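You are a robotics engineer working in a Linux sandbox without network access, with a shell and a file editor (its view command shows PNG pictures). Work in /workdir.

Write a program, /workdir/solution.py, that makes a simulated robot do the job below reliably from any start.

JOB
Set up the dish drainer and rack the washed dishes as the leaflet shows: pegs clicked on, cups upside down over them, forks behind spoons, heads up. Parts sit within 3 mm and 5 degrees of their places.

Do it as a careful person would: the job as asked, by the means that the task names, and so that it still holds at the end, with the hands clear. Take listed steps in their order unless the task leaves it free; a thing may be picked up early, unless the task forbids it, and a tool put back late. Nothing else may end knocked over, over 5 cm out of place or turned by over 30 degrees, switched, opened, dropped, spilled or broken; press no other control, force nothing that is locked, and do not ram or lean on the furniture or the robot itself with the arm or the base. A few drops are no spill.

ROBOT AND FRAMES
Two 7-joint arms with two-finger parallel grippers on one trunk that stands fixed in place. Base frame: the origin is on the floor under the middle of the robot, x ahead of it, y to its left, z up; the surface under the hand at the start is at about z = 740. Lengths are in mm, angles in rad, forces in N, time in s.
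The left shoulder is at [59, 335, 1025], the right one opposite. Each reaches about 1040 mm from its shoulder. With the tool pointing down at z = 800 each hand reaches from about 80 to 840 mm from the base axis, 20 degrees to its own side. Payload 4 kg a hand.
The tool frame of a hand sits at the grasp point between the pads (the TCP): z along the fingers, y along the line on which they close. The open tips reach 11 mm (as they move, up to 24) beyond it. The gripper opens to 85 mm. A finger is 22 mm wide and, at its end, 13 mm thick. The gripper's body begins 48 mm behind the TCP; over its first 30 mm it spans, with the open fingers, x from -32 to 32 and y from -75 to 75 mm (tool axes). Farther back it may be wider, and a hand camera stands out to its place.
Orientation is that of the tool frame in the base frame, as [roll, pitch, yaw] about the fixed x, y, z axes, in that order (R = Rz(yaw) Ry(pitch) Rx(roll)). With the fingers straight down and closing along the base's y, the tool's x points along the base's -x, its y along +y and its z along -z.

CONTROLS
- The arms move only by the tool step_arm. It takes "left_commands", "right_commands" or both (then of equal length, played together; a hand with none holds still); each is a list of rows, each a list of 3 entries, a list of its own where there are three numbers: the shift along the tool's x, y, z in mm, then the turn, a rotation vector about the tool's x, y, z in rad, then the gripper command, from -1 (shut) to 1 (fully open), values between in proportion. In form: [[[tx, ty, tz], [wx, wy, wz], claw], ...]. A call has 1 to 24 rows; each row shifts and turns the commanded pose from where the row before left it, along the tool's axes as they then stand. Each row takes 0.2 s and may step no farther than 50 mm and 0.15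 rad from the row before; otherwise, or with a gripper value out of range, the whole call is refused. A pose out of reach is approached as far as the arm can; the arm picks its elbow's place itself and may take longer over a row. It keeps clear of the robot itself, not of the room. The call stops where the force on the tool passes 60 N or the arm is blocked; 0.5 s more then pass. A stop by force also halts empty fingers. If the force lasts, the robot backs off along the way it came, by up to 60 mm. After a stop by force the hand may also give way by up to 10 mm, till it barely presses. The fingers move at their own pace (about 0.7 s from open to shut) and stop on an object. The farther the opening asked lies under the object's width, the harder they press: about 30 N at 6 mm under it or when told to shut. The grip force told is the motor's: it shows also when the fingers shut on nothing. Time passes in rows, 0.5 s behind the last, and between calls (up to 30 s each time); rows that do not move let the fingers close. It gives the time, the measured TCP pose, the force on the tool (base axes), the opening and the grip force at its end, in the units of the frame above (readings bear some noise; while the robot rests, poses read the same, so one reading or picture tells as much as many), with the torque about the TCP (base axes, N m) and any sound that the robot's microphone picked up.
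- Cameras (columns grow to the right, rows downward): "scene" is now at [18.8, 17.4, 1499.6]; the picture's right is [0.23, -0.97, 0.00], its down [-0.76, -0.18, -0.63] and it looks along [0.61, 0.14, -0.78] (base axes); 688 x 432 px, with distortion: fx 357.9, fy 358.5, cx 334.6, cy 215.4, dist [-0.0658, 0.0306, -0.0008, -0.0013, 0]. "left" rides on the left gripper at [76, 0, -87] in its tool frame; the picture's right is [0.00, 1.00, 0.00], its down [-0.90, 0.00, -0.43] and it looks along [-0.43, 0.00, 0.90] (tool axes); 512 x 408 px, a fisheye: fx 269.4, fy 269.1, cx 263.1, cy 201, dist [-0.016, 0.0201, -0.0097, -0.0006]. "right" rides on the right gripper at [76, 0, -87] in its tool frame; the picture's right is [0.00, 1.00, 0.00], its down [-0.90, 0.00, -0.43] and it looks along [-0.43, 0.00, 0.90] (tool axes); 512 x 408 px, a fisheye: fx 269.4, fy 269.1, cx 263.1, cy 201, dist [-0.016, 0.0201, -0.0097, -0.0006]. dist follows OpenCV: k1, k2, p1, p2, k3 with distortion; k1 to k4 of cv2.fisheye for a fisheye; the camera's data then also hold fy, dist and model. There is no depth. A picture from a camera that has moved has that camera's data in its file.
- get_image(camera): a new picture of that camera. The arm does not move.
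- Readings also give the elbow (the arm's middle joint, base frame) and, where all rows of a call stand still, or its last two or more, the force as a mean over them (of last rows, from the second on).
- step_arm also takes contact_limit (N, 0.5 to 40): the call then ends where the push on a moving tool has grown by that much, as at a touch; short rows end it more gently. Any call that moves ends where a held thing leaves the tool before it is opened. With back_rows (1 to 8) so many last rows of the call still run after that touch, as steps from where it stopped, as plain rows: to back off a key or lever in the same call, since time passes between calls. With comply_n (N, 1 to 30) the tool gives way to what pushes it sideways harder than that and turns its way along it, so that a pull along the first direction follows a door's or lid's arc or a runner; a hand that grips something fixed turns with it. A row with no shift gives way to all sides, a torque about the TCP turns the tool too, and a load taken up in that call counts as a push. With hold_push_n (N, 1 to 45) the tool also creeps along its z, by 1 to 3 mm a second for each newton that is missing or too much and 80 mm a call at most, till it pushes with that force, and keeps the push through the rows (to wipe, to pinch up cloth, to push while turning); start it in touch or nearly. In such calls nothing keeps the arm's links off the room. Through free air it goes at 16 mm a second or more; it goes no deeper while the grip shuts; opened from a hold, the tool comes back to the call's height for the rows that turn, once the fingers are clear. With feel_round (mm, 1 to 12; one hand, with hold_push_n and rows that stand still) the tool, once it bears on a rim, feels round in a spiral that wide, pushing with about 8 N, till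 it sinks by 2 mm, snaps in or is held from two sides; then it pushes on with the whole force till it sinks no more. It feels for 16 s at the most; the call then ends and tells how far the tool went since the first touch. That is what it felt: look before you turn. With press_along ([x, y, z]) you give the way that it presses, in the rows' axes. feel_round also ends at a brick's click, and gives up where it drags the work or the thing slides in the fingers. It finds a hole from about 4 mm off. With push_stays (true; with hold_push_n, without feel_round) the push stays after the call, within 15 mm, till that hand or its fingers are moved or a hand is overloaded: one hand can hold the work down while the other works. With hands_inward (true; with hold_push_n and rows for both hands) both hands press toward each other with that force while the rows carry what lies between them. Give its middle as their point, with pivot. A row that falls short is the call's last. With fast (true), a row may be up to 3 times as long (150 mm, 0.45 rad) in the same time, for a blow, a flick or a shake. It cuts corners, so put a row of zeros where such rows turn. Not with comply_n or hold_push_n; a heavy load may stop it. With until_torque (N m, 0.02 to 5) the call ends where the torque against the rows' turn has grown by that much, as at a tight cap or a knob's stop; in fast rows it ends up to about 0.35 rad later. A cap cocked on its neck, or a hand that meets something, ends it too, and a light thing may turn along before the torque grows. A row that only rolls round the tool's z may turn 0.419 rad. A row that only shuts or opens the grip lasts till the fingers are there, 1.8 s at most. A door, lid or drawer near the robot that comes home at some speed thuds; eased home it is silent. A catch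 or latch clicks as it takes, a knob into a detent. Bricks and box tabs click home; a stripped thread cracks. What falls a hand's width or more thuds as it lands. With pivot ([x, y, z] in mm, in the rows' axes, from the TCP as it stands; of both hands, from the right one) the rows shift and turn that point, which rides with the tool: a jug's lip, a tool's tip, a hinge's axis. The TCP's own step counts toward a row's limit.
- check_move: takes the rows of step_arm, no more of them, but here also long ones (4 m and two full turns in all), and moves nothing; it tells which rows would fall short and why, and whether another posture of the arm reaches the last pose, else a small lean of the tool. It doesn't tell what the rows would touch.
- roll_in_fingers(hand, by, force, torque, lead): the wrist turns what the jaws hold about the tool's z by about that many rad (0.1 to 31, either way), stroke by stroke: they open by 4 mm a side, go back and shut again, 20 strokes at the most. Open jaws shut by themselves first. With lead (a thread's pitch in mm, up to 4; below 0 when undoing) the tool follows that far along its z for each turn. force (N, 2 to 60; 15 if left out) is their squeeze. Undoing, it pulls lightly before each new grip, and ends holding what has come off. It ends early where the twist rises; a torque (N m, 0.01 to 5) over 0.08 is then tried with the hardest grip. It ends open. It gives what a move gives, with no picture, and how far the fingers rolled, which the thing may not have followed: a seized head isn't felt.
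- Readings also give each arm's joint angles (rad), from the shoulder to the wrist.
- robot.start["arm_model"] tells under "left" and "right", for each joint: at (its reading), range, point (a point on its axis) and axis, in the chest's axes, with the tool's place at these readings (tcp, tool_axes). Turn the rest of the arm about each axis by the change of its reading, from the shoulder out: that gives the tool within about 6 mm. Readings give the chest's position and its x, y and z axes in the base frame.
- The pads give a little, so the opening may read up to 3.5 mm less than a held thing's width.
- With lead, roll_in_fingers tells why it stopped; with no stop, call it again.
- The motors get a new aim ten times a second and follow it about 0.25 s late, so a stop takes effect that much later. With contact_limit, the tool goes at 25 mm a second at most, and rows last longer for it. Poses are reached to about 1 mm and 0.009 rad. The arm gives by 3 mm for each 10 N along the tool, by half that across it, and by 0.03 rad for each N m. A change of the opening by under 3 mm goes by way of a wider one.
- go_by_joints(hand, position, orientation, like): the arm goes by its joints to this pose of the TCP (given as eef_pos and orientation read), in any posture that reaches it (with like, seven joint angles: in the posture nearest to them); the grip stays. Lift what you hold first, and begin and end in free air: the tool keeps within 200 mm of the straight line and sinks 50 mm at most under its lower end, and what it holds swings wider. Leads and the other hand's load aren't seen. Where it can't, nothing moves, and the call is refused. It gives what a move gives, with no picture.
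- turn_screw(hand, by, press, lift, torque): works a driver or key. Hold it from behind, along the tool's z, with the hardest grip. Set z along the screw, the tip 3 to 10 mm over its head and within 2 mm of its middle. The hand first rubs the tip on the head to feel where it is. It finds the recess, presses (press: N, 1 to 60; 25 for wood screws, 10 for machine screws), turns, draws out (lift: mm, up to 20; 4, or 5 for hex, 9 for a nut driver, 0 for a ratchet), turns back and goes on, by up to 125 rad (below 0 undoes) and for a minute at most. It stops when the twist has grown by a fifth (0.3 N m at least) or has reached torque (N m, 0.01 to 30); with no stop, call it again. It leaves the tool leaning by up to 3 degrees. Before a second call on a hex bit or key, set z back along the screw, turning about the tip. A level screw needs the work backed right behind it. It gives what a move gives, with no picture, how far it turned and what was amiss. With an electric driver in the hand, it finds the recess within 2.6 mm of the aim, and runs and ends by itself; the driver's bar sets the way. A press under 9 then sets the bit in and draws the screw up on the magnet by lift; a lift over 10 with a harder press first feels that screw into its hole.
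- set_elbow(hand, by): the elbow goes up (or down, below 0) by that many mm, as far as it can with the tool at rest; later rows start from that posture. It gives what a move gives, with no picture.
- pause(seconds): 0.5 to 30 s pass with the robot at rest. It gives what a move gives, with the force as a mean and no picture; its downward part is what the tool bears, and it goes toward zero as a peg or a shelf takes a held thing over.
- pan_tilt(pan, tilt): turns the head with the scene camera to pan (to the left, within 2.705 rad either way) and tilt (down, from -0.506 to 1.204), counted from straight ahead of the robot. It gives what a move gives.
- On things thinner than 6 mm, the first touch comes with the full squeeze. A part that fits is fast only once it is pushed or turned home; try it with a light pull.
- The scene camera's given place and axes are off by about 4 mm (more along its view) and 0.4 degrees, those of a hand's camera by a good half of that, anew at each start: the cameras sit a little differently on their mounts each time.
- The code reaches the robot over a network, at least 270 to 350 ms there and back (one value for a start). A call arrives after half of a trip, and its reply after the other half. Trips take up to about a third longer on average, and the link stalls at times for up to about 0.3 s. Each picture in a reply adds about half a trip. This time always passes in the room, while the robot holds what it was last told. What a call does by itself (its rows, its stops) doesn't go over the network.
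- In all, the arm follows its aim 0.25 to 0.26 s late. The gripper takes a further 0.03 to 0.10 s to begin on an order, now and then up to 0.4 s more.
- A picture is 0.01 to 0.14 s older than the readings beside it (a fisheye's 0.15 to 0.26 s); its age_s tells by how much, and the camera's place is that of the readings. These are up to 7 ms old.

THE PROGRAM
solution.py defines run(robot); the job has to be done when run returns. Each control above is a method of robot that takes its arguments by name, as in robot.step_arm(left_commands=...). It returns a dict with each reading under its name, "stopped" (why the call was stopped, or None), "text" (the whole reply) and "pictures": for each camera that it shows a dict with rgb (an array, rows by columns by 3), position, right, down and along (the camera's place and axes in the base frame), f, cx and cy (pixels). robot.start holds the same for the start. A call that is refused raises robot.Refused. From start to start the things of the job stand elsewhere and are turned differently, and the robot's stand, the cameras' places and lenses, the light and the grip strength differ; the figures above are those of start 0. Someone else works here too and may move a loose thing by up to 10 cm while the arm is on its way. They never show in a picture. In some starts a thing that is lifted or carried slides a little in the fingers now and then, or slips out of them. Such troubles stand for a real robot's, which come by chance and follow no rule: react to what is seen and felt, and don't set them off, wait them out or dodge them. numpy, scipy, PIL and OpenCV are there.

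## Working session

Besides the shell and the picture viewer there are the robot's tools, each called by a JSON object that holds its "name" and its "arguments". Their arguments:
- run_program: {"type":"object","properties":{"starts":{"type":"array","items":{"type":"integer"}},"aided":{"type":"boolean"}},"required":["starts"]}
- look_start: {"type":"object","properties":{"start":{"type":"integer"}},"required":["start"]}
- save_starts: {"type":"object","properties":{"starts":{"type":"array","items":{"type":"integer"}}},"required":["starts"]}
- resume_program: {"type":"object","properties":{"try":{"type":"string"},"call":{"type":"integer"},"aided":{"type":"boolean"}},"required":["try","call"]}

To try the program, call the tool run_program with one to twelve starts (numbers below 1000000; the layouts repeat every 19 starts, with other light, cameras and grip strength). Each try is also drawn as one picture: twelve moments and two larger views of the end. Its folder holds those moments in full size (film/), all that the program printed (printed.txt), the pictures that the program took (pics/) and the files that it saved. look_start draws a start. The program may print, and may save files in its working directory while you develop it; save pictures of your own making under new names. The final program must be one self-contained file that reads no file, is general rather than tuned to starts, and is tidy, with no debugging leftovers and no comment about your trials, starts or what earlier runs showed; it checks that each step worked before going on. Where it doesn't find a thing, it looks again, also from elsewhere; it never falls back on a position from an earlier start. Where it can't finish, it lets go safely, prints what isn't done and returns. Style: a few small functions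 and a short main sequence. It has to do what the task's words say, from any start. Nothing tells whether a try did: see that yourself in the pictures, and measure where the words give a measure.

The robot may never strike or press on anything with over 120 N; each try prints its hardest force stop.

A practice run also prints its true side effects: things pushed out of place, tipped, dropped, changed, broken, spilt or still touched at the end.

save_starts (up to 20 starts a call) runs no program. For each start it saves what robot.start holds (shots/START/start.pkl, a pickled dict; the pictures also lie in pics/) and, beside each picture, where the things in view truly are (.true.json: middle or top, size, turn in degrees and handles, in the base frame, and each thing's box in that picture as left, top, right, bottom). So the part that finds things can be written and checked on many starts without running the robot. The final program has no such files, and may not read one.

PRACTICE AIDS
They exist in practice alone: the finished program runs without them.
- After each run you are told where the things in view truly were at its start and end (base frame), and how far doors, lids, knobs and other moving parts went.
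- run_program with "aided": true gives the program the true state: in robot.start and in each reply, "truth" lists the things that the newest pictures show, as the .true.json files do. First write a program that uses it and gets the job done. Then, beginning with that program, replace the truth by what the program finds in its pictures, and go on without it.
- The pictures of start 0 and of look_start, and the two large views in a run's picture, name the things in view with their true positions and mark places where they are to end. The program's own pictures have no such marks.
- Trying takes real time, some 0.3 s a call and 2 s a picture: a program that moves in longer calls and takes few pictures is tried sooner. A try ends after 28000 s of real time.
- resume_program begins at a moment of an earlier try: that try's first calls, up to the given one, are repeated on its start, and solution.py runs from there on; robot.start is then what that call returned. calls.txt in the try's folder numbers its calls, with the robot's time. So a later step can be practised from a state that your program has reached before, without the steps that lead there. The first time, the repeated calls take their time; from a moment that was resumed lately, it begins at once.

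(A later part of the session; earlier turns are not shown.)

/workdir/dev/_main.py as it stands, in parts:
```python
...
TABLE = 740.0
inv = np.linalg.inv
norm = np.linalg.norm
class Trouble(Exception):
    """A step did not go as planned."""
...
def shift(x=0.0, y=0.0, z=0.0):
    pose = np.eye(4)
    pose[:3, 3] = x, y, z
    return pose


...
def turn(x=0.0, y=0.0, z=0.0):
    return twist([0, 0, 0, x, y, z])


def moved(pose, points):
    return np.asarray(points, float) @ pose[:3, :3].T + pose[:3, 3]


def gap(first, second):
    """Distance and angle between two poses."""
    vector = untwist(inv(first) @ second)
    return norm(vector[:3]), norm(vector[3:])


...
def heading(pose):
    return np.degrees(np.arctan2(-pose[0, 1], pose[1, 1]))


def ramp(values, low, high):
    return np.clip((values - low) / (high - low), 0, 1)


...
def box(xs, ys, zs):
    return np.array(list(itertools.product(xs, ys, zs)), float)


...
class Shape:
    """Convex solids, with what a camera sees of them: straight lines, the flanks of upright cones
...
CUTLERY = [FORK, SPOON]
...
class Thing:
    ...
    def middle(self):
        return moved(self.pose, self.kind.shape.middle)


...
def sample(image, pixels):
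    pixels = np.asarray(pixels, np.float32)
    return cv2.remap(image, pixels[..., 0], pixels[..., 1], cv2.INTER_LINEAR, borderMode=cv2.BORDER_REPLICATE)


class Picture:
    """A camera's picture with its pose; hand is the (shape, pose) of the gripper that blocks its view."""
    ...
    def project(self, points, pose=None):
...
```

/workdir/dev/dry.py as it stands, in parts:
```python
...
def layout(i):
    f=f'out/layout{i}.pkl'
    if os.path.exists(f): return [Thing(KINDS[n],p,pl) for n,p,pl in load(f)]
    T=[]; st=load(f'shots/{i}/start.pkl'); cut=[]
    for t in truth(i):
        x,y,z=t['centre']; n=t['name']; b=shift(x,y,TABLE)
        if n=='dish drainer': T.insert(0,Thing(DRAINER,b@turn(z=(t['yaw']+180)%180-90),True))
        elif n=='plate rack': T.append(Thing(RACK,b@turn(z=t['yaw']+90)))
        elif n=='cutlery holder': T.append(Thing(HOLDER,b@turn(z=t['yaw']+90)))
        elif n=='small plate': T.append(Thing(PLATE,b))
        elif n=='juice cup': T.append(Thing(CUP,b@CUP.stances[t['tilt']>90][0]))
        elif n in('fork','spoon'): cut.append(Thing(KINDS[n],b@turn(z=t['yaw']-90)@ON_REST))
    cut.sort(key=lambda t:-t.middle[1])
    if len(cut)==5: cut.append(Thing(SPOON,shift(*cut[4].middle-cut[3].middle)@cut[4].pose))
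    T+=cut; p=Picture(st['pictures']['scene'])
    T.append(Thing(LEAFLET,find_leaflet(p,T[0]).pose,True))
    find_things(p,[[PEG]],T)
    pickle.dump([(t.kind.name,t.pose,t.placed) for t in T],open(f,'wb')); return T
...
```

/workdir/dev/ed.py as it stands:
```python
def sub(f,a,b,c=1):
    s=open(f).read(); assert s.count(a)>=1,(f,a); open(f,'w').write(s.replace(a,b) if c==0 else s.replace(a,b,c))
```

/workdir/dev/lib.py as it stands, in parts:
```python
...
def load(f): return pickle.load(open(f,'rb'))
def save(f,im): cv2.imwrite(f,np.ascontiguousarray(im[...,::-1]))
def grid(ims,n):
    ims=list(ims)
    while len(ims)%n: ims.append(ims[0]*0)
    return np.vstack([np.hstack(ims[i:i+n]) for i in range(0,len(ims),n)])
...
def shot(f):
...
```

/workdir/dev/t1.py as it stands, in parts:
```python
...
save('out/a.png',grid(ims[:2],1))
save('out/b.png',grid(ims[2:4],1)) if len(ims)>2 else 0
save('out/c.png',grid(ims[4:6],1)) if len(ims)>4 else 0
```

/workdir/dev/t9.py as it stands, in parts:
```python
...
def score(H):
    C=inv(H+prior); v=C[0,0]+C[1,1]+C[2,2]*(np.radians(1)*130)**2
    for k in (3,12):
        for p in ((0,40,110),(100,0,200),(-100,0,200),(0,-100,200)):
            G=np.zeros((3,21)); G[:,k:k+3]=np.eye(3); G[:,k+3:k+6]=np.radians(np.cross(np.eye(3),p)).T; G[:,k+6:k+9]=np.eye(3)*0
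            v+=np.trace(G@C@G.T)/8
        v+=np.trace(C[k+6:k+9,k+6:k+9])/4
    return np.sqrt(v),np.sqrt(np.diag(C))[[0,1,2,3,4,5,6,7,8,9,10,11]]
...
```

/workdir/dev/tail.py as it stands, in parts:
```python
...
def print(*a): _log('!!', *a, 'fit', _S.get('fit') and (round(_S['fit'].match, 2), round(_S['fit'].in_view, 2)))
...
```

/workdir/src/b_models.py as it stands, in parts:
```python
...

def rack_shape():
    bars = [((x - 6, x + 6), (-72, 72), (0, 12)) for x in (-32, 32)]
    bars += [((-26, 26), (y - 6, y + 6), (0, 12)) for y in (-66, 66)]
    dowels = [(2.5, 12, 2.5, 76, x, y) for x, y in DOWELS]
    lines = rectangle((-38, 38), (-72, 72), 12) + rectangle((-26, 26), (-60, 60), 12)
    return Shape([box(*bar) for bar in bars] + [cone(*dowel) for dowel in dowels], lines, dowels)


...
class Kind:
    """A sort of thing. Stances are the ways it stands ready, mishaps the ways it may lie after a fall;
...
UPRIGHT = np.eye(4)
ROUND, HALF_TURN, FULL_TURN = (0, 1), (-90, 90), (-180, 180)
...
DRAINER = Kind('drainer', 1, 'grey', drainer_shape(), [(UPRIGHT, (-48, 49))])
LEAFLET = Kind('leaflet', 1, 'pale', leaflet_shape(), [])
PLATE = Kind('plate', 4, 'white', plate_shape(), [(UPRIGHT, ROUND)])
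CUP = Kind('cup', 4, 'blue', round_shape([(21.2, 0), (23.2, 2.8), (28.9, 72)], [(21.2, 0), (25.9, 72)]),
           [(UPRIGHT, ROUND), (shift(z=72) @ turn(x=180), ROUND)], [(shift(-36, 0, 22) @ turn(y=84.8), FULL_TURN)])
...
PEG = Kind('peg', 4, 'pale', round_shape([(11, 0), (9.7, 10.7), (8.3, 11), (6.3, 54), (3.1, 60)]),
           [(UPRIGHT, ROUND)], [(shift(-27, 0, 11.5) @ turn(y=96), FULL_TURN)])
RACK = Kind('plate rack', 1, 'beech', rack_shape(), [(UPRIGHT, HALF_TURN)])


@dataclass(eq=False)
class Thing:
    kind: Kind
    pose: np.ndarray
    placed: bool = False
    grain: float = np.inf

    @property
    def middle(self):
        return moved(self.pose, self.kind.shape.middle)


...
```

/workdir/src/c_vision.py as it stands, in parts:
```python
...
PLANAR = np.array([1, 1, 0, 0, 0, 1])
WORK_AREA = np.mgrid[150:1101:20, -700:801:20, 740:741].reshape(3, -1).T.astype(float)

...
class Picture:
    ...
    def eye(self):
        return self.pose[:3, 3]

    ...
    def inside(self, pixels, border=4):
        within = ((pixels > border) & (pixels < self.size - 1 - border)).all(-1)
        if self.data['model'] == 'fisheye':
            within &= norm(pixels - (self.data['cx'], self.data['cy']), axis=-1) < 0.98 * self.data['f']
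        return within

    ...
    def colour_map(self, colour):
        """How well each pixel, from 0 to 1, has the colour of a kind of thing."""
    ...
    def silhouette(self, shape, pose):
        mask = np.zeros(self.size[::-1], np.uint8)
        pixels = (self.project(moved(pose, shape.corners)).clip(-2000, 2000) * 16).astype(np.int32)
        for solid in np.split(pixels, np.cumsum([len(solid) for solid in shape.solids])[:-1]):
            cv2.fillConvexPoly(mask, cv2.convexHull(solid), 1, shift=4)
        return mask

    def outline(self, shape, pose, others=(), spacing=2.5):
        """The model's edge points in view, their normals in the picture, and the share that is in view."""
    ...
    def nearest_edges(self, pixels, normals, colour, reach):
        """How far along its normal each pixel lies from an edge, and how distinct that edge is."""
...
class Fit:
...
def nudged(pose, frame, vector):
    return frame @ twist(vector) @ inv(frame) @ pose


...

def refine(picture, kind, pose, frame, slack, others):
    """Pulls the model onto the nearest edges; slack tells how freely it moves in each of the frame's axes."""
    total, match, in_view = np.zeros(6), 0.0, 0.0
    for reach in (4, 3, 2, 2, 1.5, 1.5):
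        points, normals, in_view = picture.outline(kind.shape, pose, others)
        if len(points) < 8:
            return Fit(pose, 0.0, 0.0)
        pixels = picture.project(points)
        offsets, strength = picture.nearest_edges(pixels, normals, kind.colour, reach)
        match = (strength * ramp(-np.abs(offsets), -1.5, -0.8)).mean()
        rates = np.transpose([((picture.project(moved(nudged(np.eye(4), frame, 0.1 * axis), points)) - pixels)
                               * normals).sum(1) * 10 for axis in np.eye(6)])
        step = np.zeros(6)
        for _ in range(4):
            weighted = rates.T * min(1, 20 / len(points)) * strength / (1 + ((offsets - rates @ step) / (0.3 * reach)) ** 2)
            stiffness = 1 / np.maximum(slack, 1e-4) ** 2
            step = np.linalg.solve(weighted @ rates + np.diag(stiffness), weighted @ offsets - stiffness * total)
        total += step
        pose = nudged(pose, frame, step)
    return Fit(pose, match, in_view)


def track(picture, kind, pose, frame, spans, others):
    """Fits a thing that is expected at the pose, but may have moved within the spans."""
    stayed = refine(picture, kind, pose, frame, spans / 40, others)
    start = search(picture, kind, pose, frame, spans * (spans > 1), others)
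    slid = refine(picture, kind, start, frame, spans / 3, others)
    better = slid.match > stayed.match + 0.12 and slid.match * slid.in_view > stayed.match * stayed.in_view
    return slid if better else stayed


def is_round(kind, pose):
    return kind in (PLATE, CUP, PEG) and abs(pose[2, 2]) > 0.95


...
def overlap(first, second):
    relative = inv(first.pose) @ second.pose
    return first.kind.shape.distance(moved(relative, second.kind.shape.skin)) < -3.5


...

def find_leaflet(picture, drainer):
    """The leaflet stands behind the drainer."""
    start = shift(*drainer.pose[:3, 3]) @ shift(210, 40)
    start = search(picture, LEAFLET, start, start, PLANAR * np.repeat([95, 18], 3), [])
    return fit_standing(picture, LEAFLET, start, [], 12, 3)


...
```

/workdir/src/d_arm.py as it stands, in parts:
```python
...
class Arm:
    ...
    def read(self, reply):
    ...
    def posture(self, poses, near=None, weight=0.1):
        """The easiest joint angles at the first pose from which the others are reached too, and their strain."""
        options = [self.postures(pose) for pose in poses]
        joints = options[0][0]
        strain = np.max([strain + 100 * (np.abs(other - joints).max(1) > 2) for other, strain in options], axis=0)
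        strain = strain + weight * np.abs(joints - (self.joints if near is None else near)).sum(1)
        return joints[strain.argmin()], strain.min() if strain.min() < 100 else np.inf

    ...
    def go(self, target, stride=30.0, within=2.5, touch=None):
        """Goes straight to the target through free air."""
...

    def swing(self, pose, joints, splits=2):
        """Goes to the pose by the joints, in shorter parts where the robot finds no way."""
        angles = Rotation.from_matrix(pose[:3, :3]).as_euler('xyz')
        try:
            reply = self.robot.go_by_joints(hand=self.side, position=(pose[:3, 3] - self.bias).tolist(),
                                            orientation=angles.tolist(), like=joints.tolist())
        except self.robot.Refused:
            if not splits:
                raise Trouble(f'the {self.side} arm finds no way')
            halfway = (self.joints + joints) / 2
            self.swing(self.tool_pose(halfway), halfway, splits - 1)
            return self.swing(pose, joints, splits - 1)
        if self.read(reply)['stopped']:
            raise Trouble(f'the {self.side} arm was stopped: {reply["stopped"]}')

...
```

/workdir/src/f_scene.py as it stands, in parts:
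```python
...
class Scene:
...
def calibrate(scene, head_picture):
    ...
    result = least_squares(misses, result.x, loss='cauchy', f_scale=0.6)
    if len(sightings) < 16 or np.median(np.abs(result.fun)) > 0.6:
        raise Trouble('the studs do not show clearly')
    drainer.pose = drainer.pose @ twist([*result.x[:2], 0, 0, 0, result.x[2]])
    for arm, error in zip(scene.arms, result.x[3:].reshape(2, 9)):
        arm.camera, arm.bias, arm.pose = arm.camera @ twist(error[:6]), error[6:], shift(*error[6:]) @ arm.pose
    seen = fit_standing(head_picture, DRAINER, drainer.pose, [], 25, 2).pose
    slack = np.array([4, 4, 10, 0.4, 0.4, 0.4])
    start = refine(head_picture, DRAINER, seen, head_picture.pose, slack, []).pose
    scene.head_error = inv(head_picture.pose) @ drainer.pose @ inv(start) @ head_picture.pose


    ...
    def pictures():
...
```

View /workdir/out/a.png

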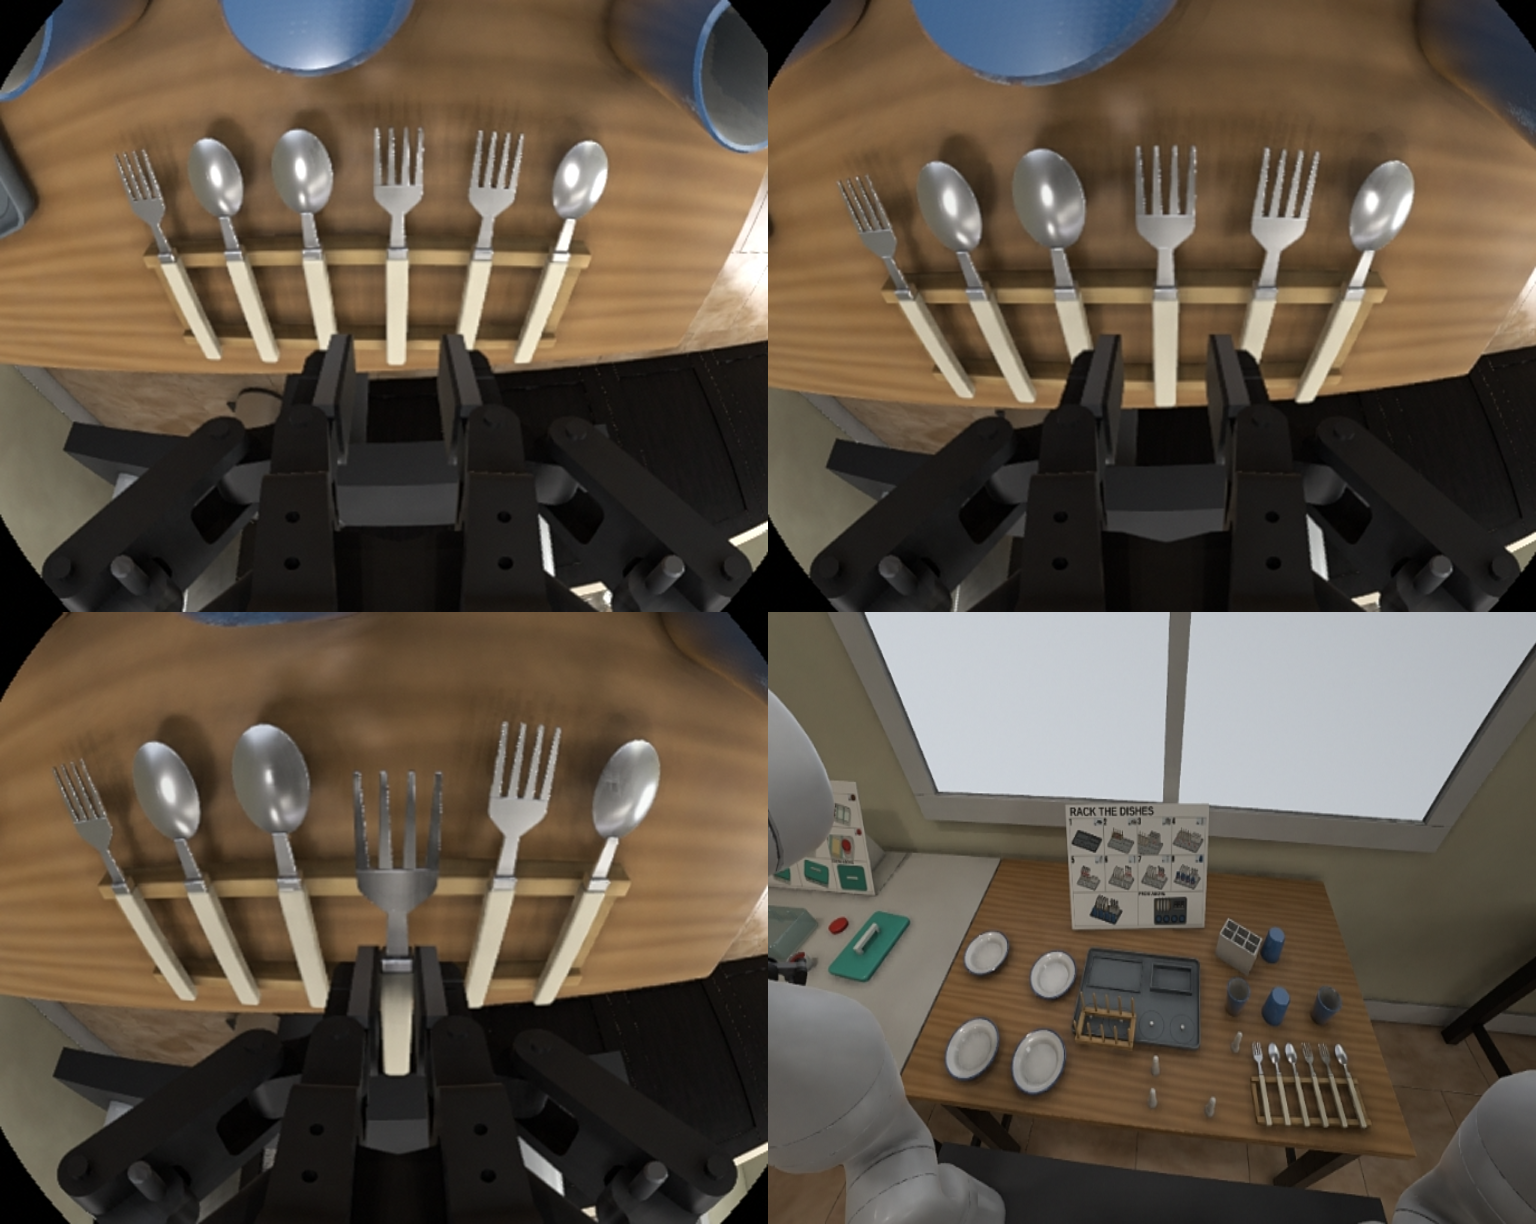

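```bash
cd /workdir; python - <<'E'
import sys; sys.path.insert(0,'dev')
from lib import *
def ortho(p,frame,z,xr,yr,s):
    X,Y=np.meshgrid(np.arange(xr[1],xr[0],-1/s),np.arange(yr[1],yr[0],-1/s),indexing='ij')
    P=moved(frame,np.dstack([X,Y,X*0+z])); im=sample(p.data['rgb'],p.project(P)).copy()
    return im
ims=[]
for f,z in [('runs/021_start0/p0373.pkl',14),('runs/021_start0/p0035.pkl',14)]:
    p=shot(f); cut=[t for t in p.things if t.kind in CUTLERY]
    mid=np.mean([t.middle for t in cut],0); yaw=np.mean([heading(t.pose) for t in cut]); fr=shift(*mid[:2],TABLE)@turn(z=yaw)
    print(mid,yaw,sorted([moved(inv(fr),t.middle).round(1).tolist() for t in cut],key=lambda a:a[1]))
    im=ortho(p,fr,z,(-120,60),(-150,150),4)
    for x in range(-120,61,20): cv2.line(im,(0,(60-x)*4),(25,(60-x)*4),(255,255,0),1); cv2.putText(im,str(x),(27,(60-x)*4+4),0,.45,(255,255,0))
    for y in range(-140,141,20): cv2.line(im,((150-y)*4,0),((150-y)*4,25),(255,255,0),1); cv2.putText(im,str(y),((150-y)*4-10,40),0,.45,(255,255,0))
    ims.append(im)
save('out/a.png',grid(ims,1))
ims=[]
from dry import layout
for i in range(19):
    T=layout(i); p=Picture(load(f'shots/{i}/start.pkl')['pictures']['scene'])
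    im=ortho(p,T[0].pose,0,(-450,450),(-750,750),.25)
    H=ConvexHull([t.middle[:2] for t in T]); pts=moved(inv(T[0].pose),np.c_[H.points[H.vertices],np.zeros(len(H.vertices))])
    cv2.polylines(im,[np.c_[(750-pts[:,1])/4,(450-pts[:,0])/4].astype(np.int32)],True,(0,255,0))
    cv2.putText(im,f'{i} {T[0].middle[:2].round()} {heading(T[0].pose):.0f}',(5,15),0,.5,(255,255,0)); ims.append(im)
save('out/b.png',grid(ims,4))
E
```

```text
[ 549.04 -161.79  758.  ] -4.738376405235077 [[-1.1, -104.5, 18.0], [0.4, -63.0, 18.0], [0.3, -21.2, 18.0], [-0.8, 20.7, 18.0], [0.5, 63.1, 18.0], [0.7, 104.9, 18.0]]
[ 549.72 -161.71  758.  ] -4.376375859786605 [[-1.0, -104.4, 18.0], [-0.3, -62.9, 18.0], [1.0, -21.3, 18.0], [-0.6, 20.4, 18.0], [0.4, 63.6, 18.0], [0.5, 104.5, 18.0]]
```

View /workdir/out/a.png

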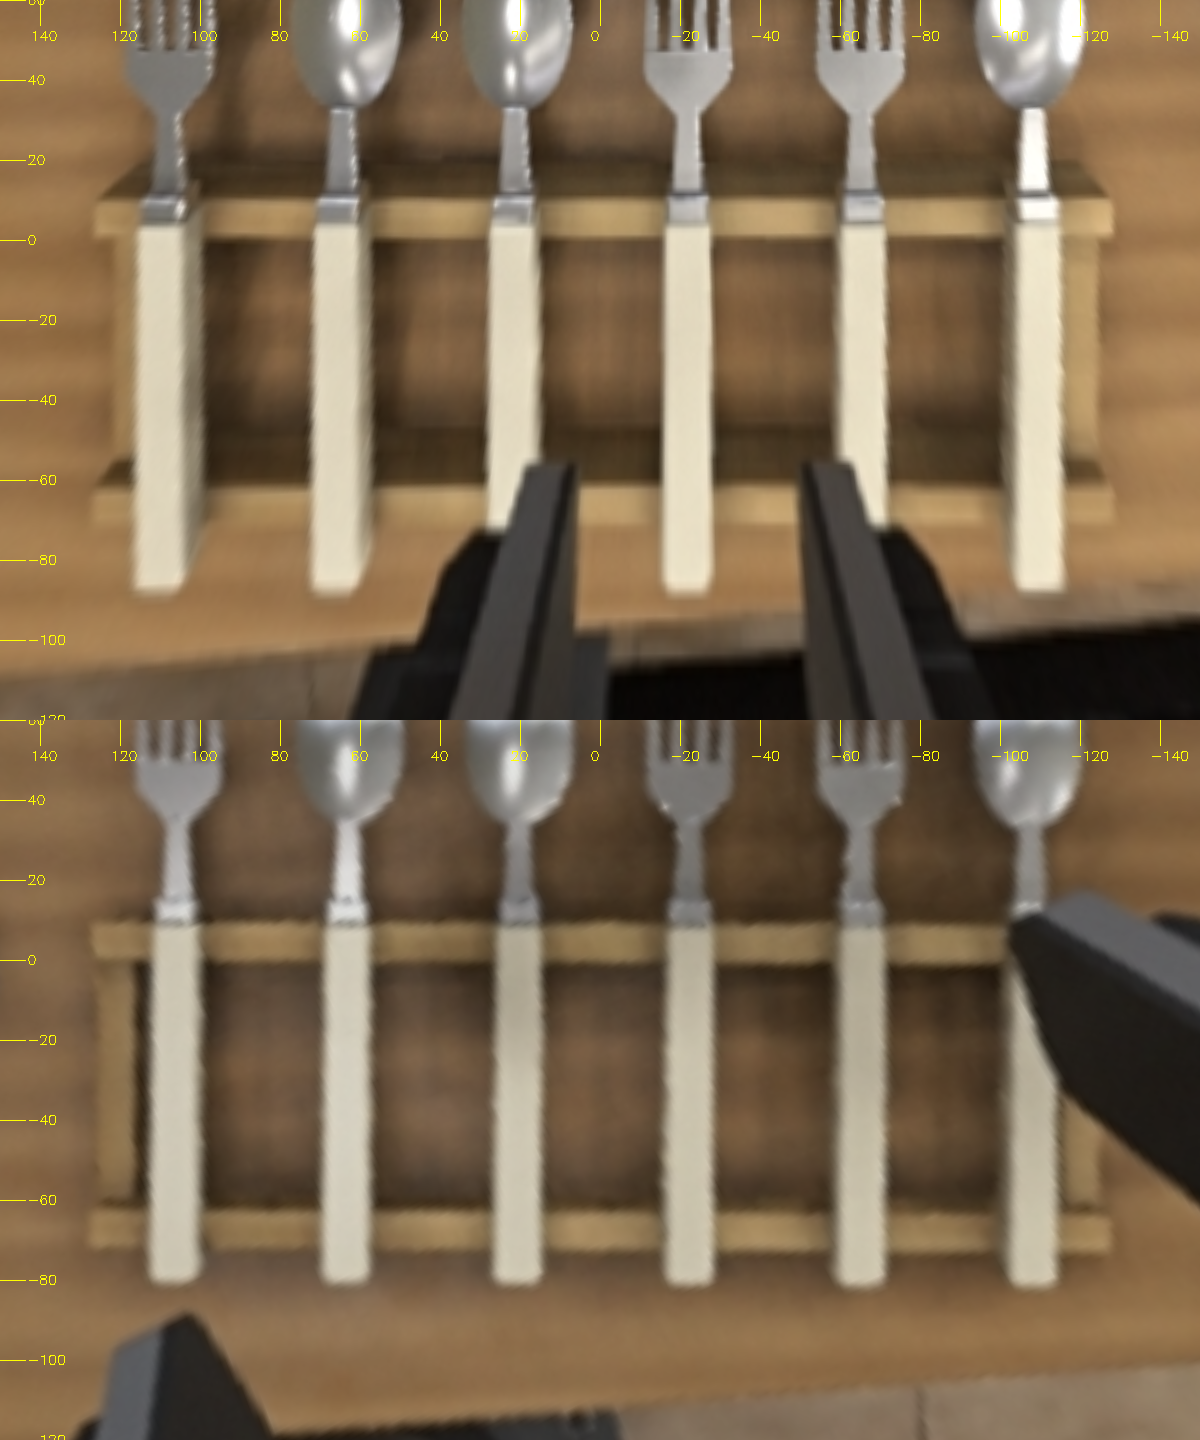

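View /workdir/out/b.png

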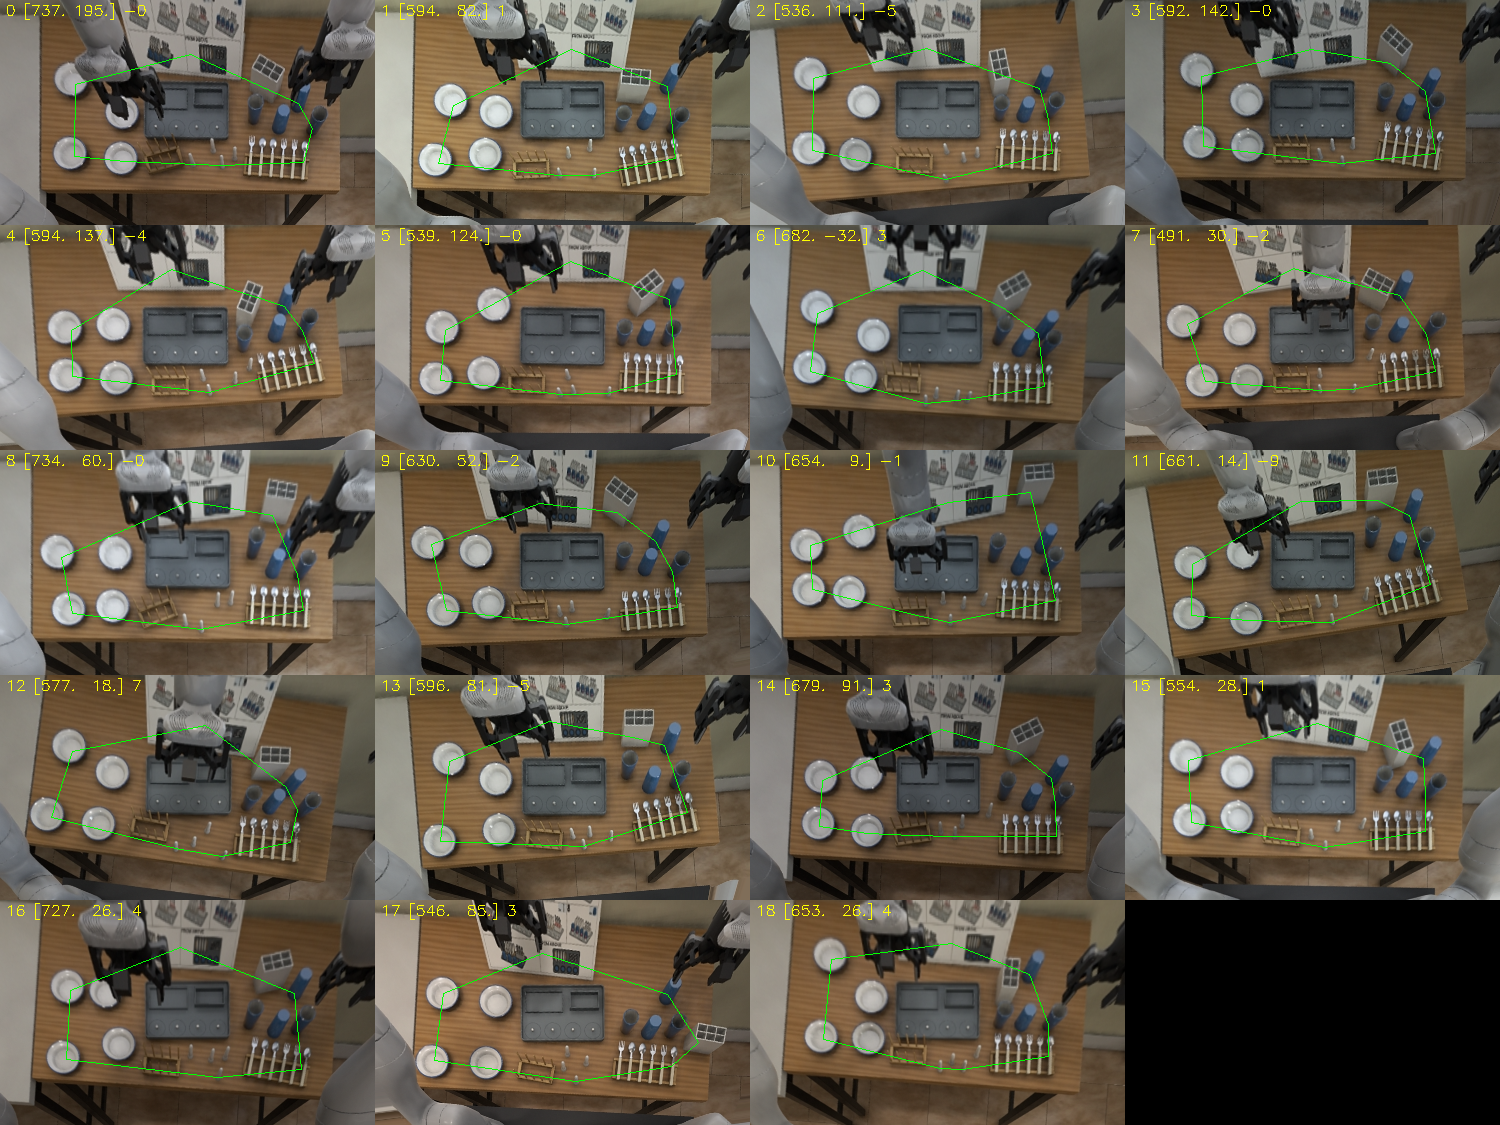

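```bash
cd /workdir; cp -r src /tmp/src_before_recovery; python - <<'E'
import sys; sys.path.insert(0,'dev')
from ed import sub
B='src/b_models.py'; C='src/c_vision.py'; D='src/d_arm.py'; E='src/e_plan.py'; F='src/f_scene.py'; G='src/g_job.py'
# ---- models
sub(B,'''def rack_shape():''','''def rest_shape():
    rails = [box((x, x + 10), (-127, 127), (0, 14)) for x in (-72, 0)]
    return Shape(rails + [box((-62, 0), (y, y + 10), (0, 10)) for y in (-126, 116)])


def rack_shape():''')
sub(B,'''PLATE = Kind(''','''REST = Kind('cutlery rest', 1, 'beech', rest_shape(), [])
PLATE = Kind(''')
sub(B,'''[(shift(-27, 0, 11.5) @ turn(y=96), FULL_TURN)])''','''[(shift(-27, 0, 11) @ turn(y=95), FULL_TURN)])''')
sub(B,'''RACK = Kind('plate rack', 1, 'beech', rack_shape(), [(UPRIGHT, HALF_TURN)])
''','''RACK = Kind('plate rack', 1, 'beech', rack_shape(), [(UPRIGHT, HALF_TURN)])
TURNED = [PLATE, CUP, PEG]
''')
sub(B,'''class Thing:
    kind: Kind
    pose: np.ndarray
    placed: bool = False
    grain: float = np.inf
''','''class Thing:
    """grain is the size of a pixel in the best picture of the thing."""
    kind: Kind
    pose: np.ndarray
    placed: bool = False
    grain: float = np.inf
    fallen: bool = False
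''')
# ---- vision
s=open(C).read()
a=s.index('def refine('); b=s.index('def track(')
s=s[:a]+'''def edge_misses(picture, kind, points, normals, frame, reach):
    """The points' distances from edges, how distinct these are, and how the distances change as the frame moves."""
    pixels = picture.project(points)
    rates = [((picture.project(moved(nudged(np.eye(4), frame, 0.1 * axis), points)) - pixels) * normals).sum(1) * 10
             for axis in np.eye(6)]
    return *picture.nearest_edges(pixels, normals, kind.colour, reach), np.transpose(rates)


def refine(pictures, kind, pose, frame, slack, others):
    """Pulls the model onto the nearest edges; slack tells how freely it moves in each of the frame's axes."""
    total, stiffness = np.zeros(6), 1 / np.maximum(slack, 1e-4) ** 2
    for reach in (4, 3, 2, 2, 1.5, 1.5):
        outlines = [picture.outline(kind.shape, pose, others) for picture in pictures]
        misses = [edge_misses(picture, kind, points, normals, frame, reach)
                  for picture, (points, normals, _) in zip(pictures, outlines) if len(points) >= 8]
        if not misses:
            return Fit(pose, 0.0, 0.0)
        offsets, strength, rates = map(np.concatenate, zip(*misses))
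        step = np.zeros(6)
        for _ in range(4):
            weights = min(1, 20 * len(misses) / len(rates)) * strength / (1 + ((offsets - rates @ step) / (0.3 * reach)) ** 2)
            step = np.linalg.solve(rates.T * weights @ rates + np.diag(stiffness),
                                   rates.T * weights @ offsets - stiffness * total)
        total += step
        pose = nudged(pose, frame, step)
    match = (strength * ramp(-np.abs(offsets), -1.5, -0.8)).mean()
    return Fit(pose, match, np.mean([in_view for _, _, in_view in outlines]))


'''+s[b:]
s=s.replace('refine(picture,','refine([picture],')
s=s.replace('kind in (PLATE, CUP, PEG) and','kind in TURNED and')
s=s.replace('''def find_leaflet(''','''def coloured_space(pictures, colour, things, origin):
    """For a block of cubes over the table: how well each shows the colour, not from known things, in all pictures."""
    points = np.moveaxis(np.mgrid[:100, :100, :40], 0, -1) * CUBE + origin
    space = np.ones(points.shape[:3])
    for picture in pictures:
        image = picture.colour_map(colour)
        for shape, pose in [(thing.kind.shape, thing.pose) for thing in things if thing.kind is not DRAINER] + [picture.hand]:
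            image[cv2.dilate(picture.silhouette(shape, pose), np.ones((3, 3))) > 0] = 0.3
        pixels = picture.project(points).reshape(100, -1, 2)
        shown = np.where(picture.inside(pixels), sample(cv2.GaussianBlur(image, (0, 0), 1.2), pixels), 0.3)
        space *= 0.1 + 0.9 * shown.reshape(space.shape)
    return space ** (1.5 / len(pictures))


def climb(poses, points, score, sizes):
    """Moves each pose at random, by steps of the given sizes, wherever that raises the score of its points."""
    random, middle = np.random.default_rng(0), points.mean(0)
    radius, best = norm(points - middle, axis=1).mean(), np.full(len(poses), -np.inf)
    for size in np.r_[0, sizes]:
        trials, steps = poses.copy(), size * random.normal(size=(2, len(poses), 3))
        trials[:, :3, :3] = Rotation.from_rotvec(steps[0] / radius).as_matrix() @ poses[:, :3, :3]
        trials[:, :3, 3] += (poses - trials)[:, :3, :3] @ middle + steps[1]
        scores = score(points @ trials[:, :3, :3].transpose(0, 2, 1) + trials[:, None, :3, 3])
        poses, best = np.where((scores > best)[:, None, None], trials, poses), np.maximum(scores, best)
    return poses[np.argsort(-best)]


def rough_poses(pictures, kind, point, things):
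    """Different poses, round the point and turned any way, in which the kind fills the space that has its colour."""
    origin = np.array([point[0] - 50 * CUBE, point[1] - 50 * CUBE, TABLE])
    space, random = coloured_space(pictures, kind.colour, things, origin), np.random.default_rng(0)
    padded, points = np.pad(space, 2), random.permutation(kind.shape.skin)[:120]

    def filling(places):
        index = ((places - origin) / CUBE + 2.5).astype(int).clip(0, np.array(padded.shape) - 1)
        return padded[index[..., 0], index[..., 1], index[..., 2]].mean(1)

    seeds = random.choice(space.size, 20000, p=space.ravel() ** 4 / (space ** 4).sum())
    poses = np.tile(np.eye(4), (len(seeds), 1, 1))
    poses[:, :3, :3] = Rotation.random(len(seeds), 0).as_matrix()
    poses[:, :3, 3] = (origin + CUBE * np.transpose(np.unravel_index(seeds, space.shape))
                       - np.einsum('nij,nj->ni', poses[:, :3, :3], random.choice(points, len(seeds))))
    poses = climb(climb(poses, points, filling, [])[:500], points, filling, np.geomspace(kind.shape.radius / 8, 0.7, 200))
    found, ends = [], np.outer([kind.shape.low[2], kind.shape.high[2]], (0, 0, 1))
    for pose in poses:
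        if not any(norm(moved(pose, ends) - moved(old, ends), axis=1).max() < 8 and
                   (kind in TURNED + CUTLERY or abs(pose[:3, 1] @ old[:3, 1]) > 0.98) for old in found):
            found.append(pose)
            yield pose


def settled(kind, pose):
    """The pose rolled level about the thing's own axis, and put exactly into a stance that it is nearly in."""
    if kind in TURNED + CUTLERY:
        pose = pose @ turn(z=np.degrees(np.arctan2(-pose[2, 1], -pose[2, 0])))
    middle = shift(*kind.shape.middle)
    for stance, _ in kind.stances + kind.mishaps:
        guess = turn(z=heading(pose) - heading(stance)) @ stance
        guess = shift(*(pose @ middle - guess @ middle)[:2, 3], TABLE) @ guess
        distance, angle = gap(guess @ middle, pose @ middle)
        if distance < 2 and angle < 4:
            return guess
    return pose


def find_fallen(pictures, kinds, point, things):
    """The thing of one of the kinds that lies round the point in whatever way, or None."""
    fits = []
    for pose in itertools.islice(rough_poses(pictures, kinds[0], point, things), 12):
        for kind in kinds:
            fit = Fit(pose, 0.0, 0.0)
            for _ in range(2):
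                fit = refine(pictures, kind, fit.pose, shift(*moved(fit.pose, kind.shape.middle)), np.full(6, 10), things)
            fits.append((fit, Thing(kind, settled(kind, fit.pose), grain=1.0, fallen=True)))
    for fit, thing in sorted(fits, key=lambda item: -item[0].match * item[0].in_view ** 0.3):
        sunk = moved(thing.pose, thing.kind.shape.corners)[:, 2].min() < TABLE - 3
        if fit.match > 0.5 and fit.in_view > 0.3 and not sunk and not any(overlap(old, thing) for old in things):
            return thing
    return None


def find_leaflet(''')
s=s.replace('''WORK_AREA =''','''CUBE = 4.0
WORK_AREA =''',1)
open(C,'w').write(s)
sub(F,'refine(head_picture,','refine([head_picture],')
# ---- arm
sub(D,'''        strain = strain + weight * np.abs(joints - (self.joints if near is None else near)).sum(1)
''','''        near = self.joints if near is None else near
        strain = strain + weight * np.abs(joints - near).sum(1) + 2.5 * (joints[:, 5] * near[5] < 0)
''')
sub(D,'''        """Goes to the pose by the joints, in shorter parts where the robot finds no way."""''',
'''        """Goes to the pose by the joints; where the robot finds no way, in shorter parts, and these straight at last."""''')
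sub(D,'''                raise Trouble(f'the {self.side} arm finds no way')
''','''                return self.go(pose)
''')
sub(D,'splits=2','splits=3')
E
grep -n "refine(" src/*.py dev/t*.py | cut -c1-120
```

```text
src/c_vision.py:180:def refine(pictures, kind, pose, frame, slack, others):
src/c_vision.py:203:    stayed = refine([picture], kind, pose, frame, spans / 40, others)
src/c_vision.py:205:    slid = refine([picture], kind, start, frame, spans / 3, others)
src/c_vision.py:218:    return refine([picture], kind, search(picture, kind, start, frame, spans, others), frame, spans,
src/c_vision.py:373:                fit = refine(pictures, kind, fit.pose, shift(*moved(fit.pose, kind.shape.middle)), n
src/f_scene.py:86:    start = refine([head_picture], DRAINER, seen, head_picture.pose, slack, []).pose
dev/t1.py:14:        f=refine(p,x.kind,x.pose,x.pose,np.zeros(6),[o for o in th if o is not x])
```

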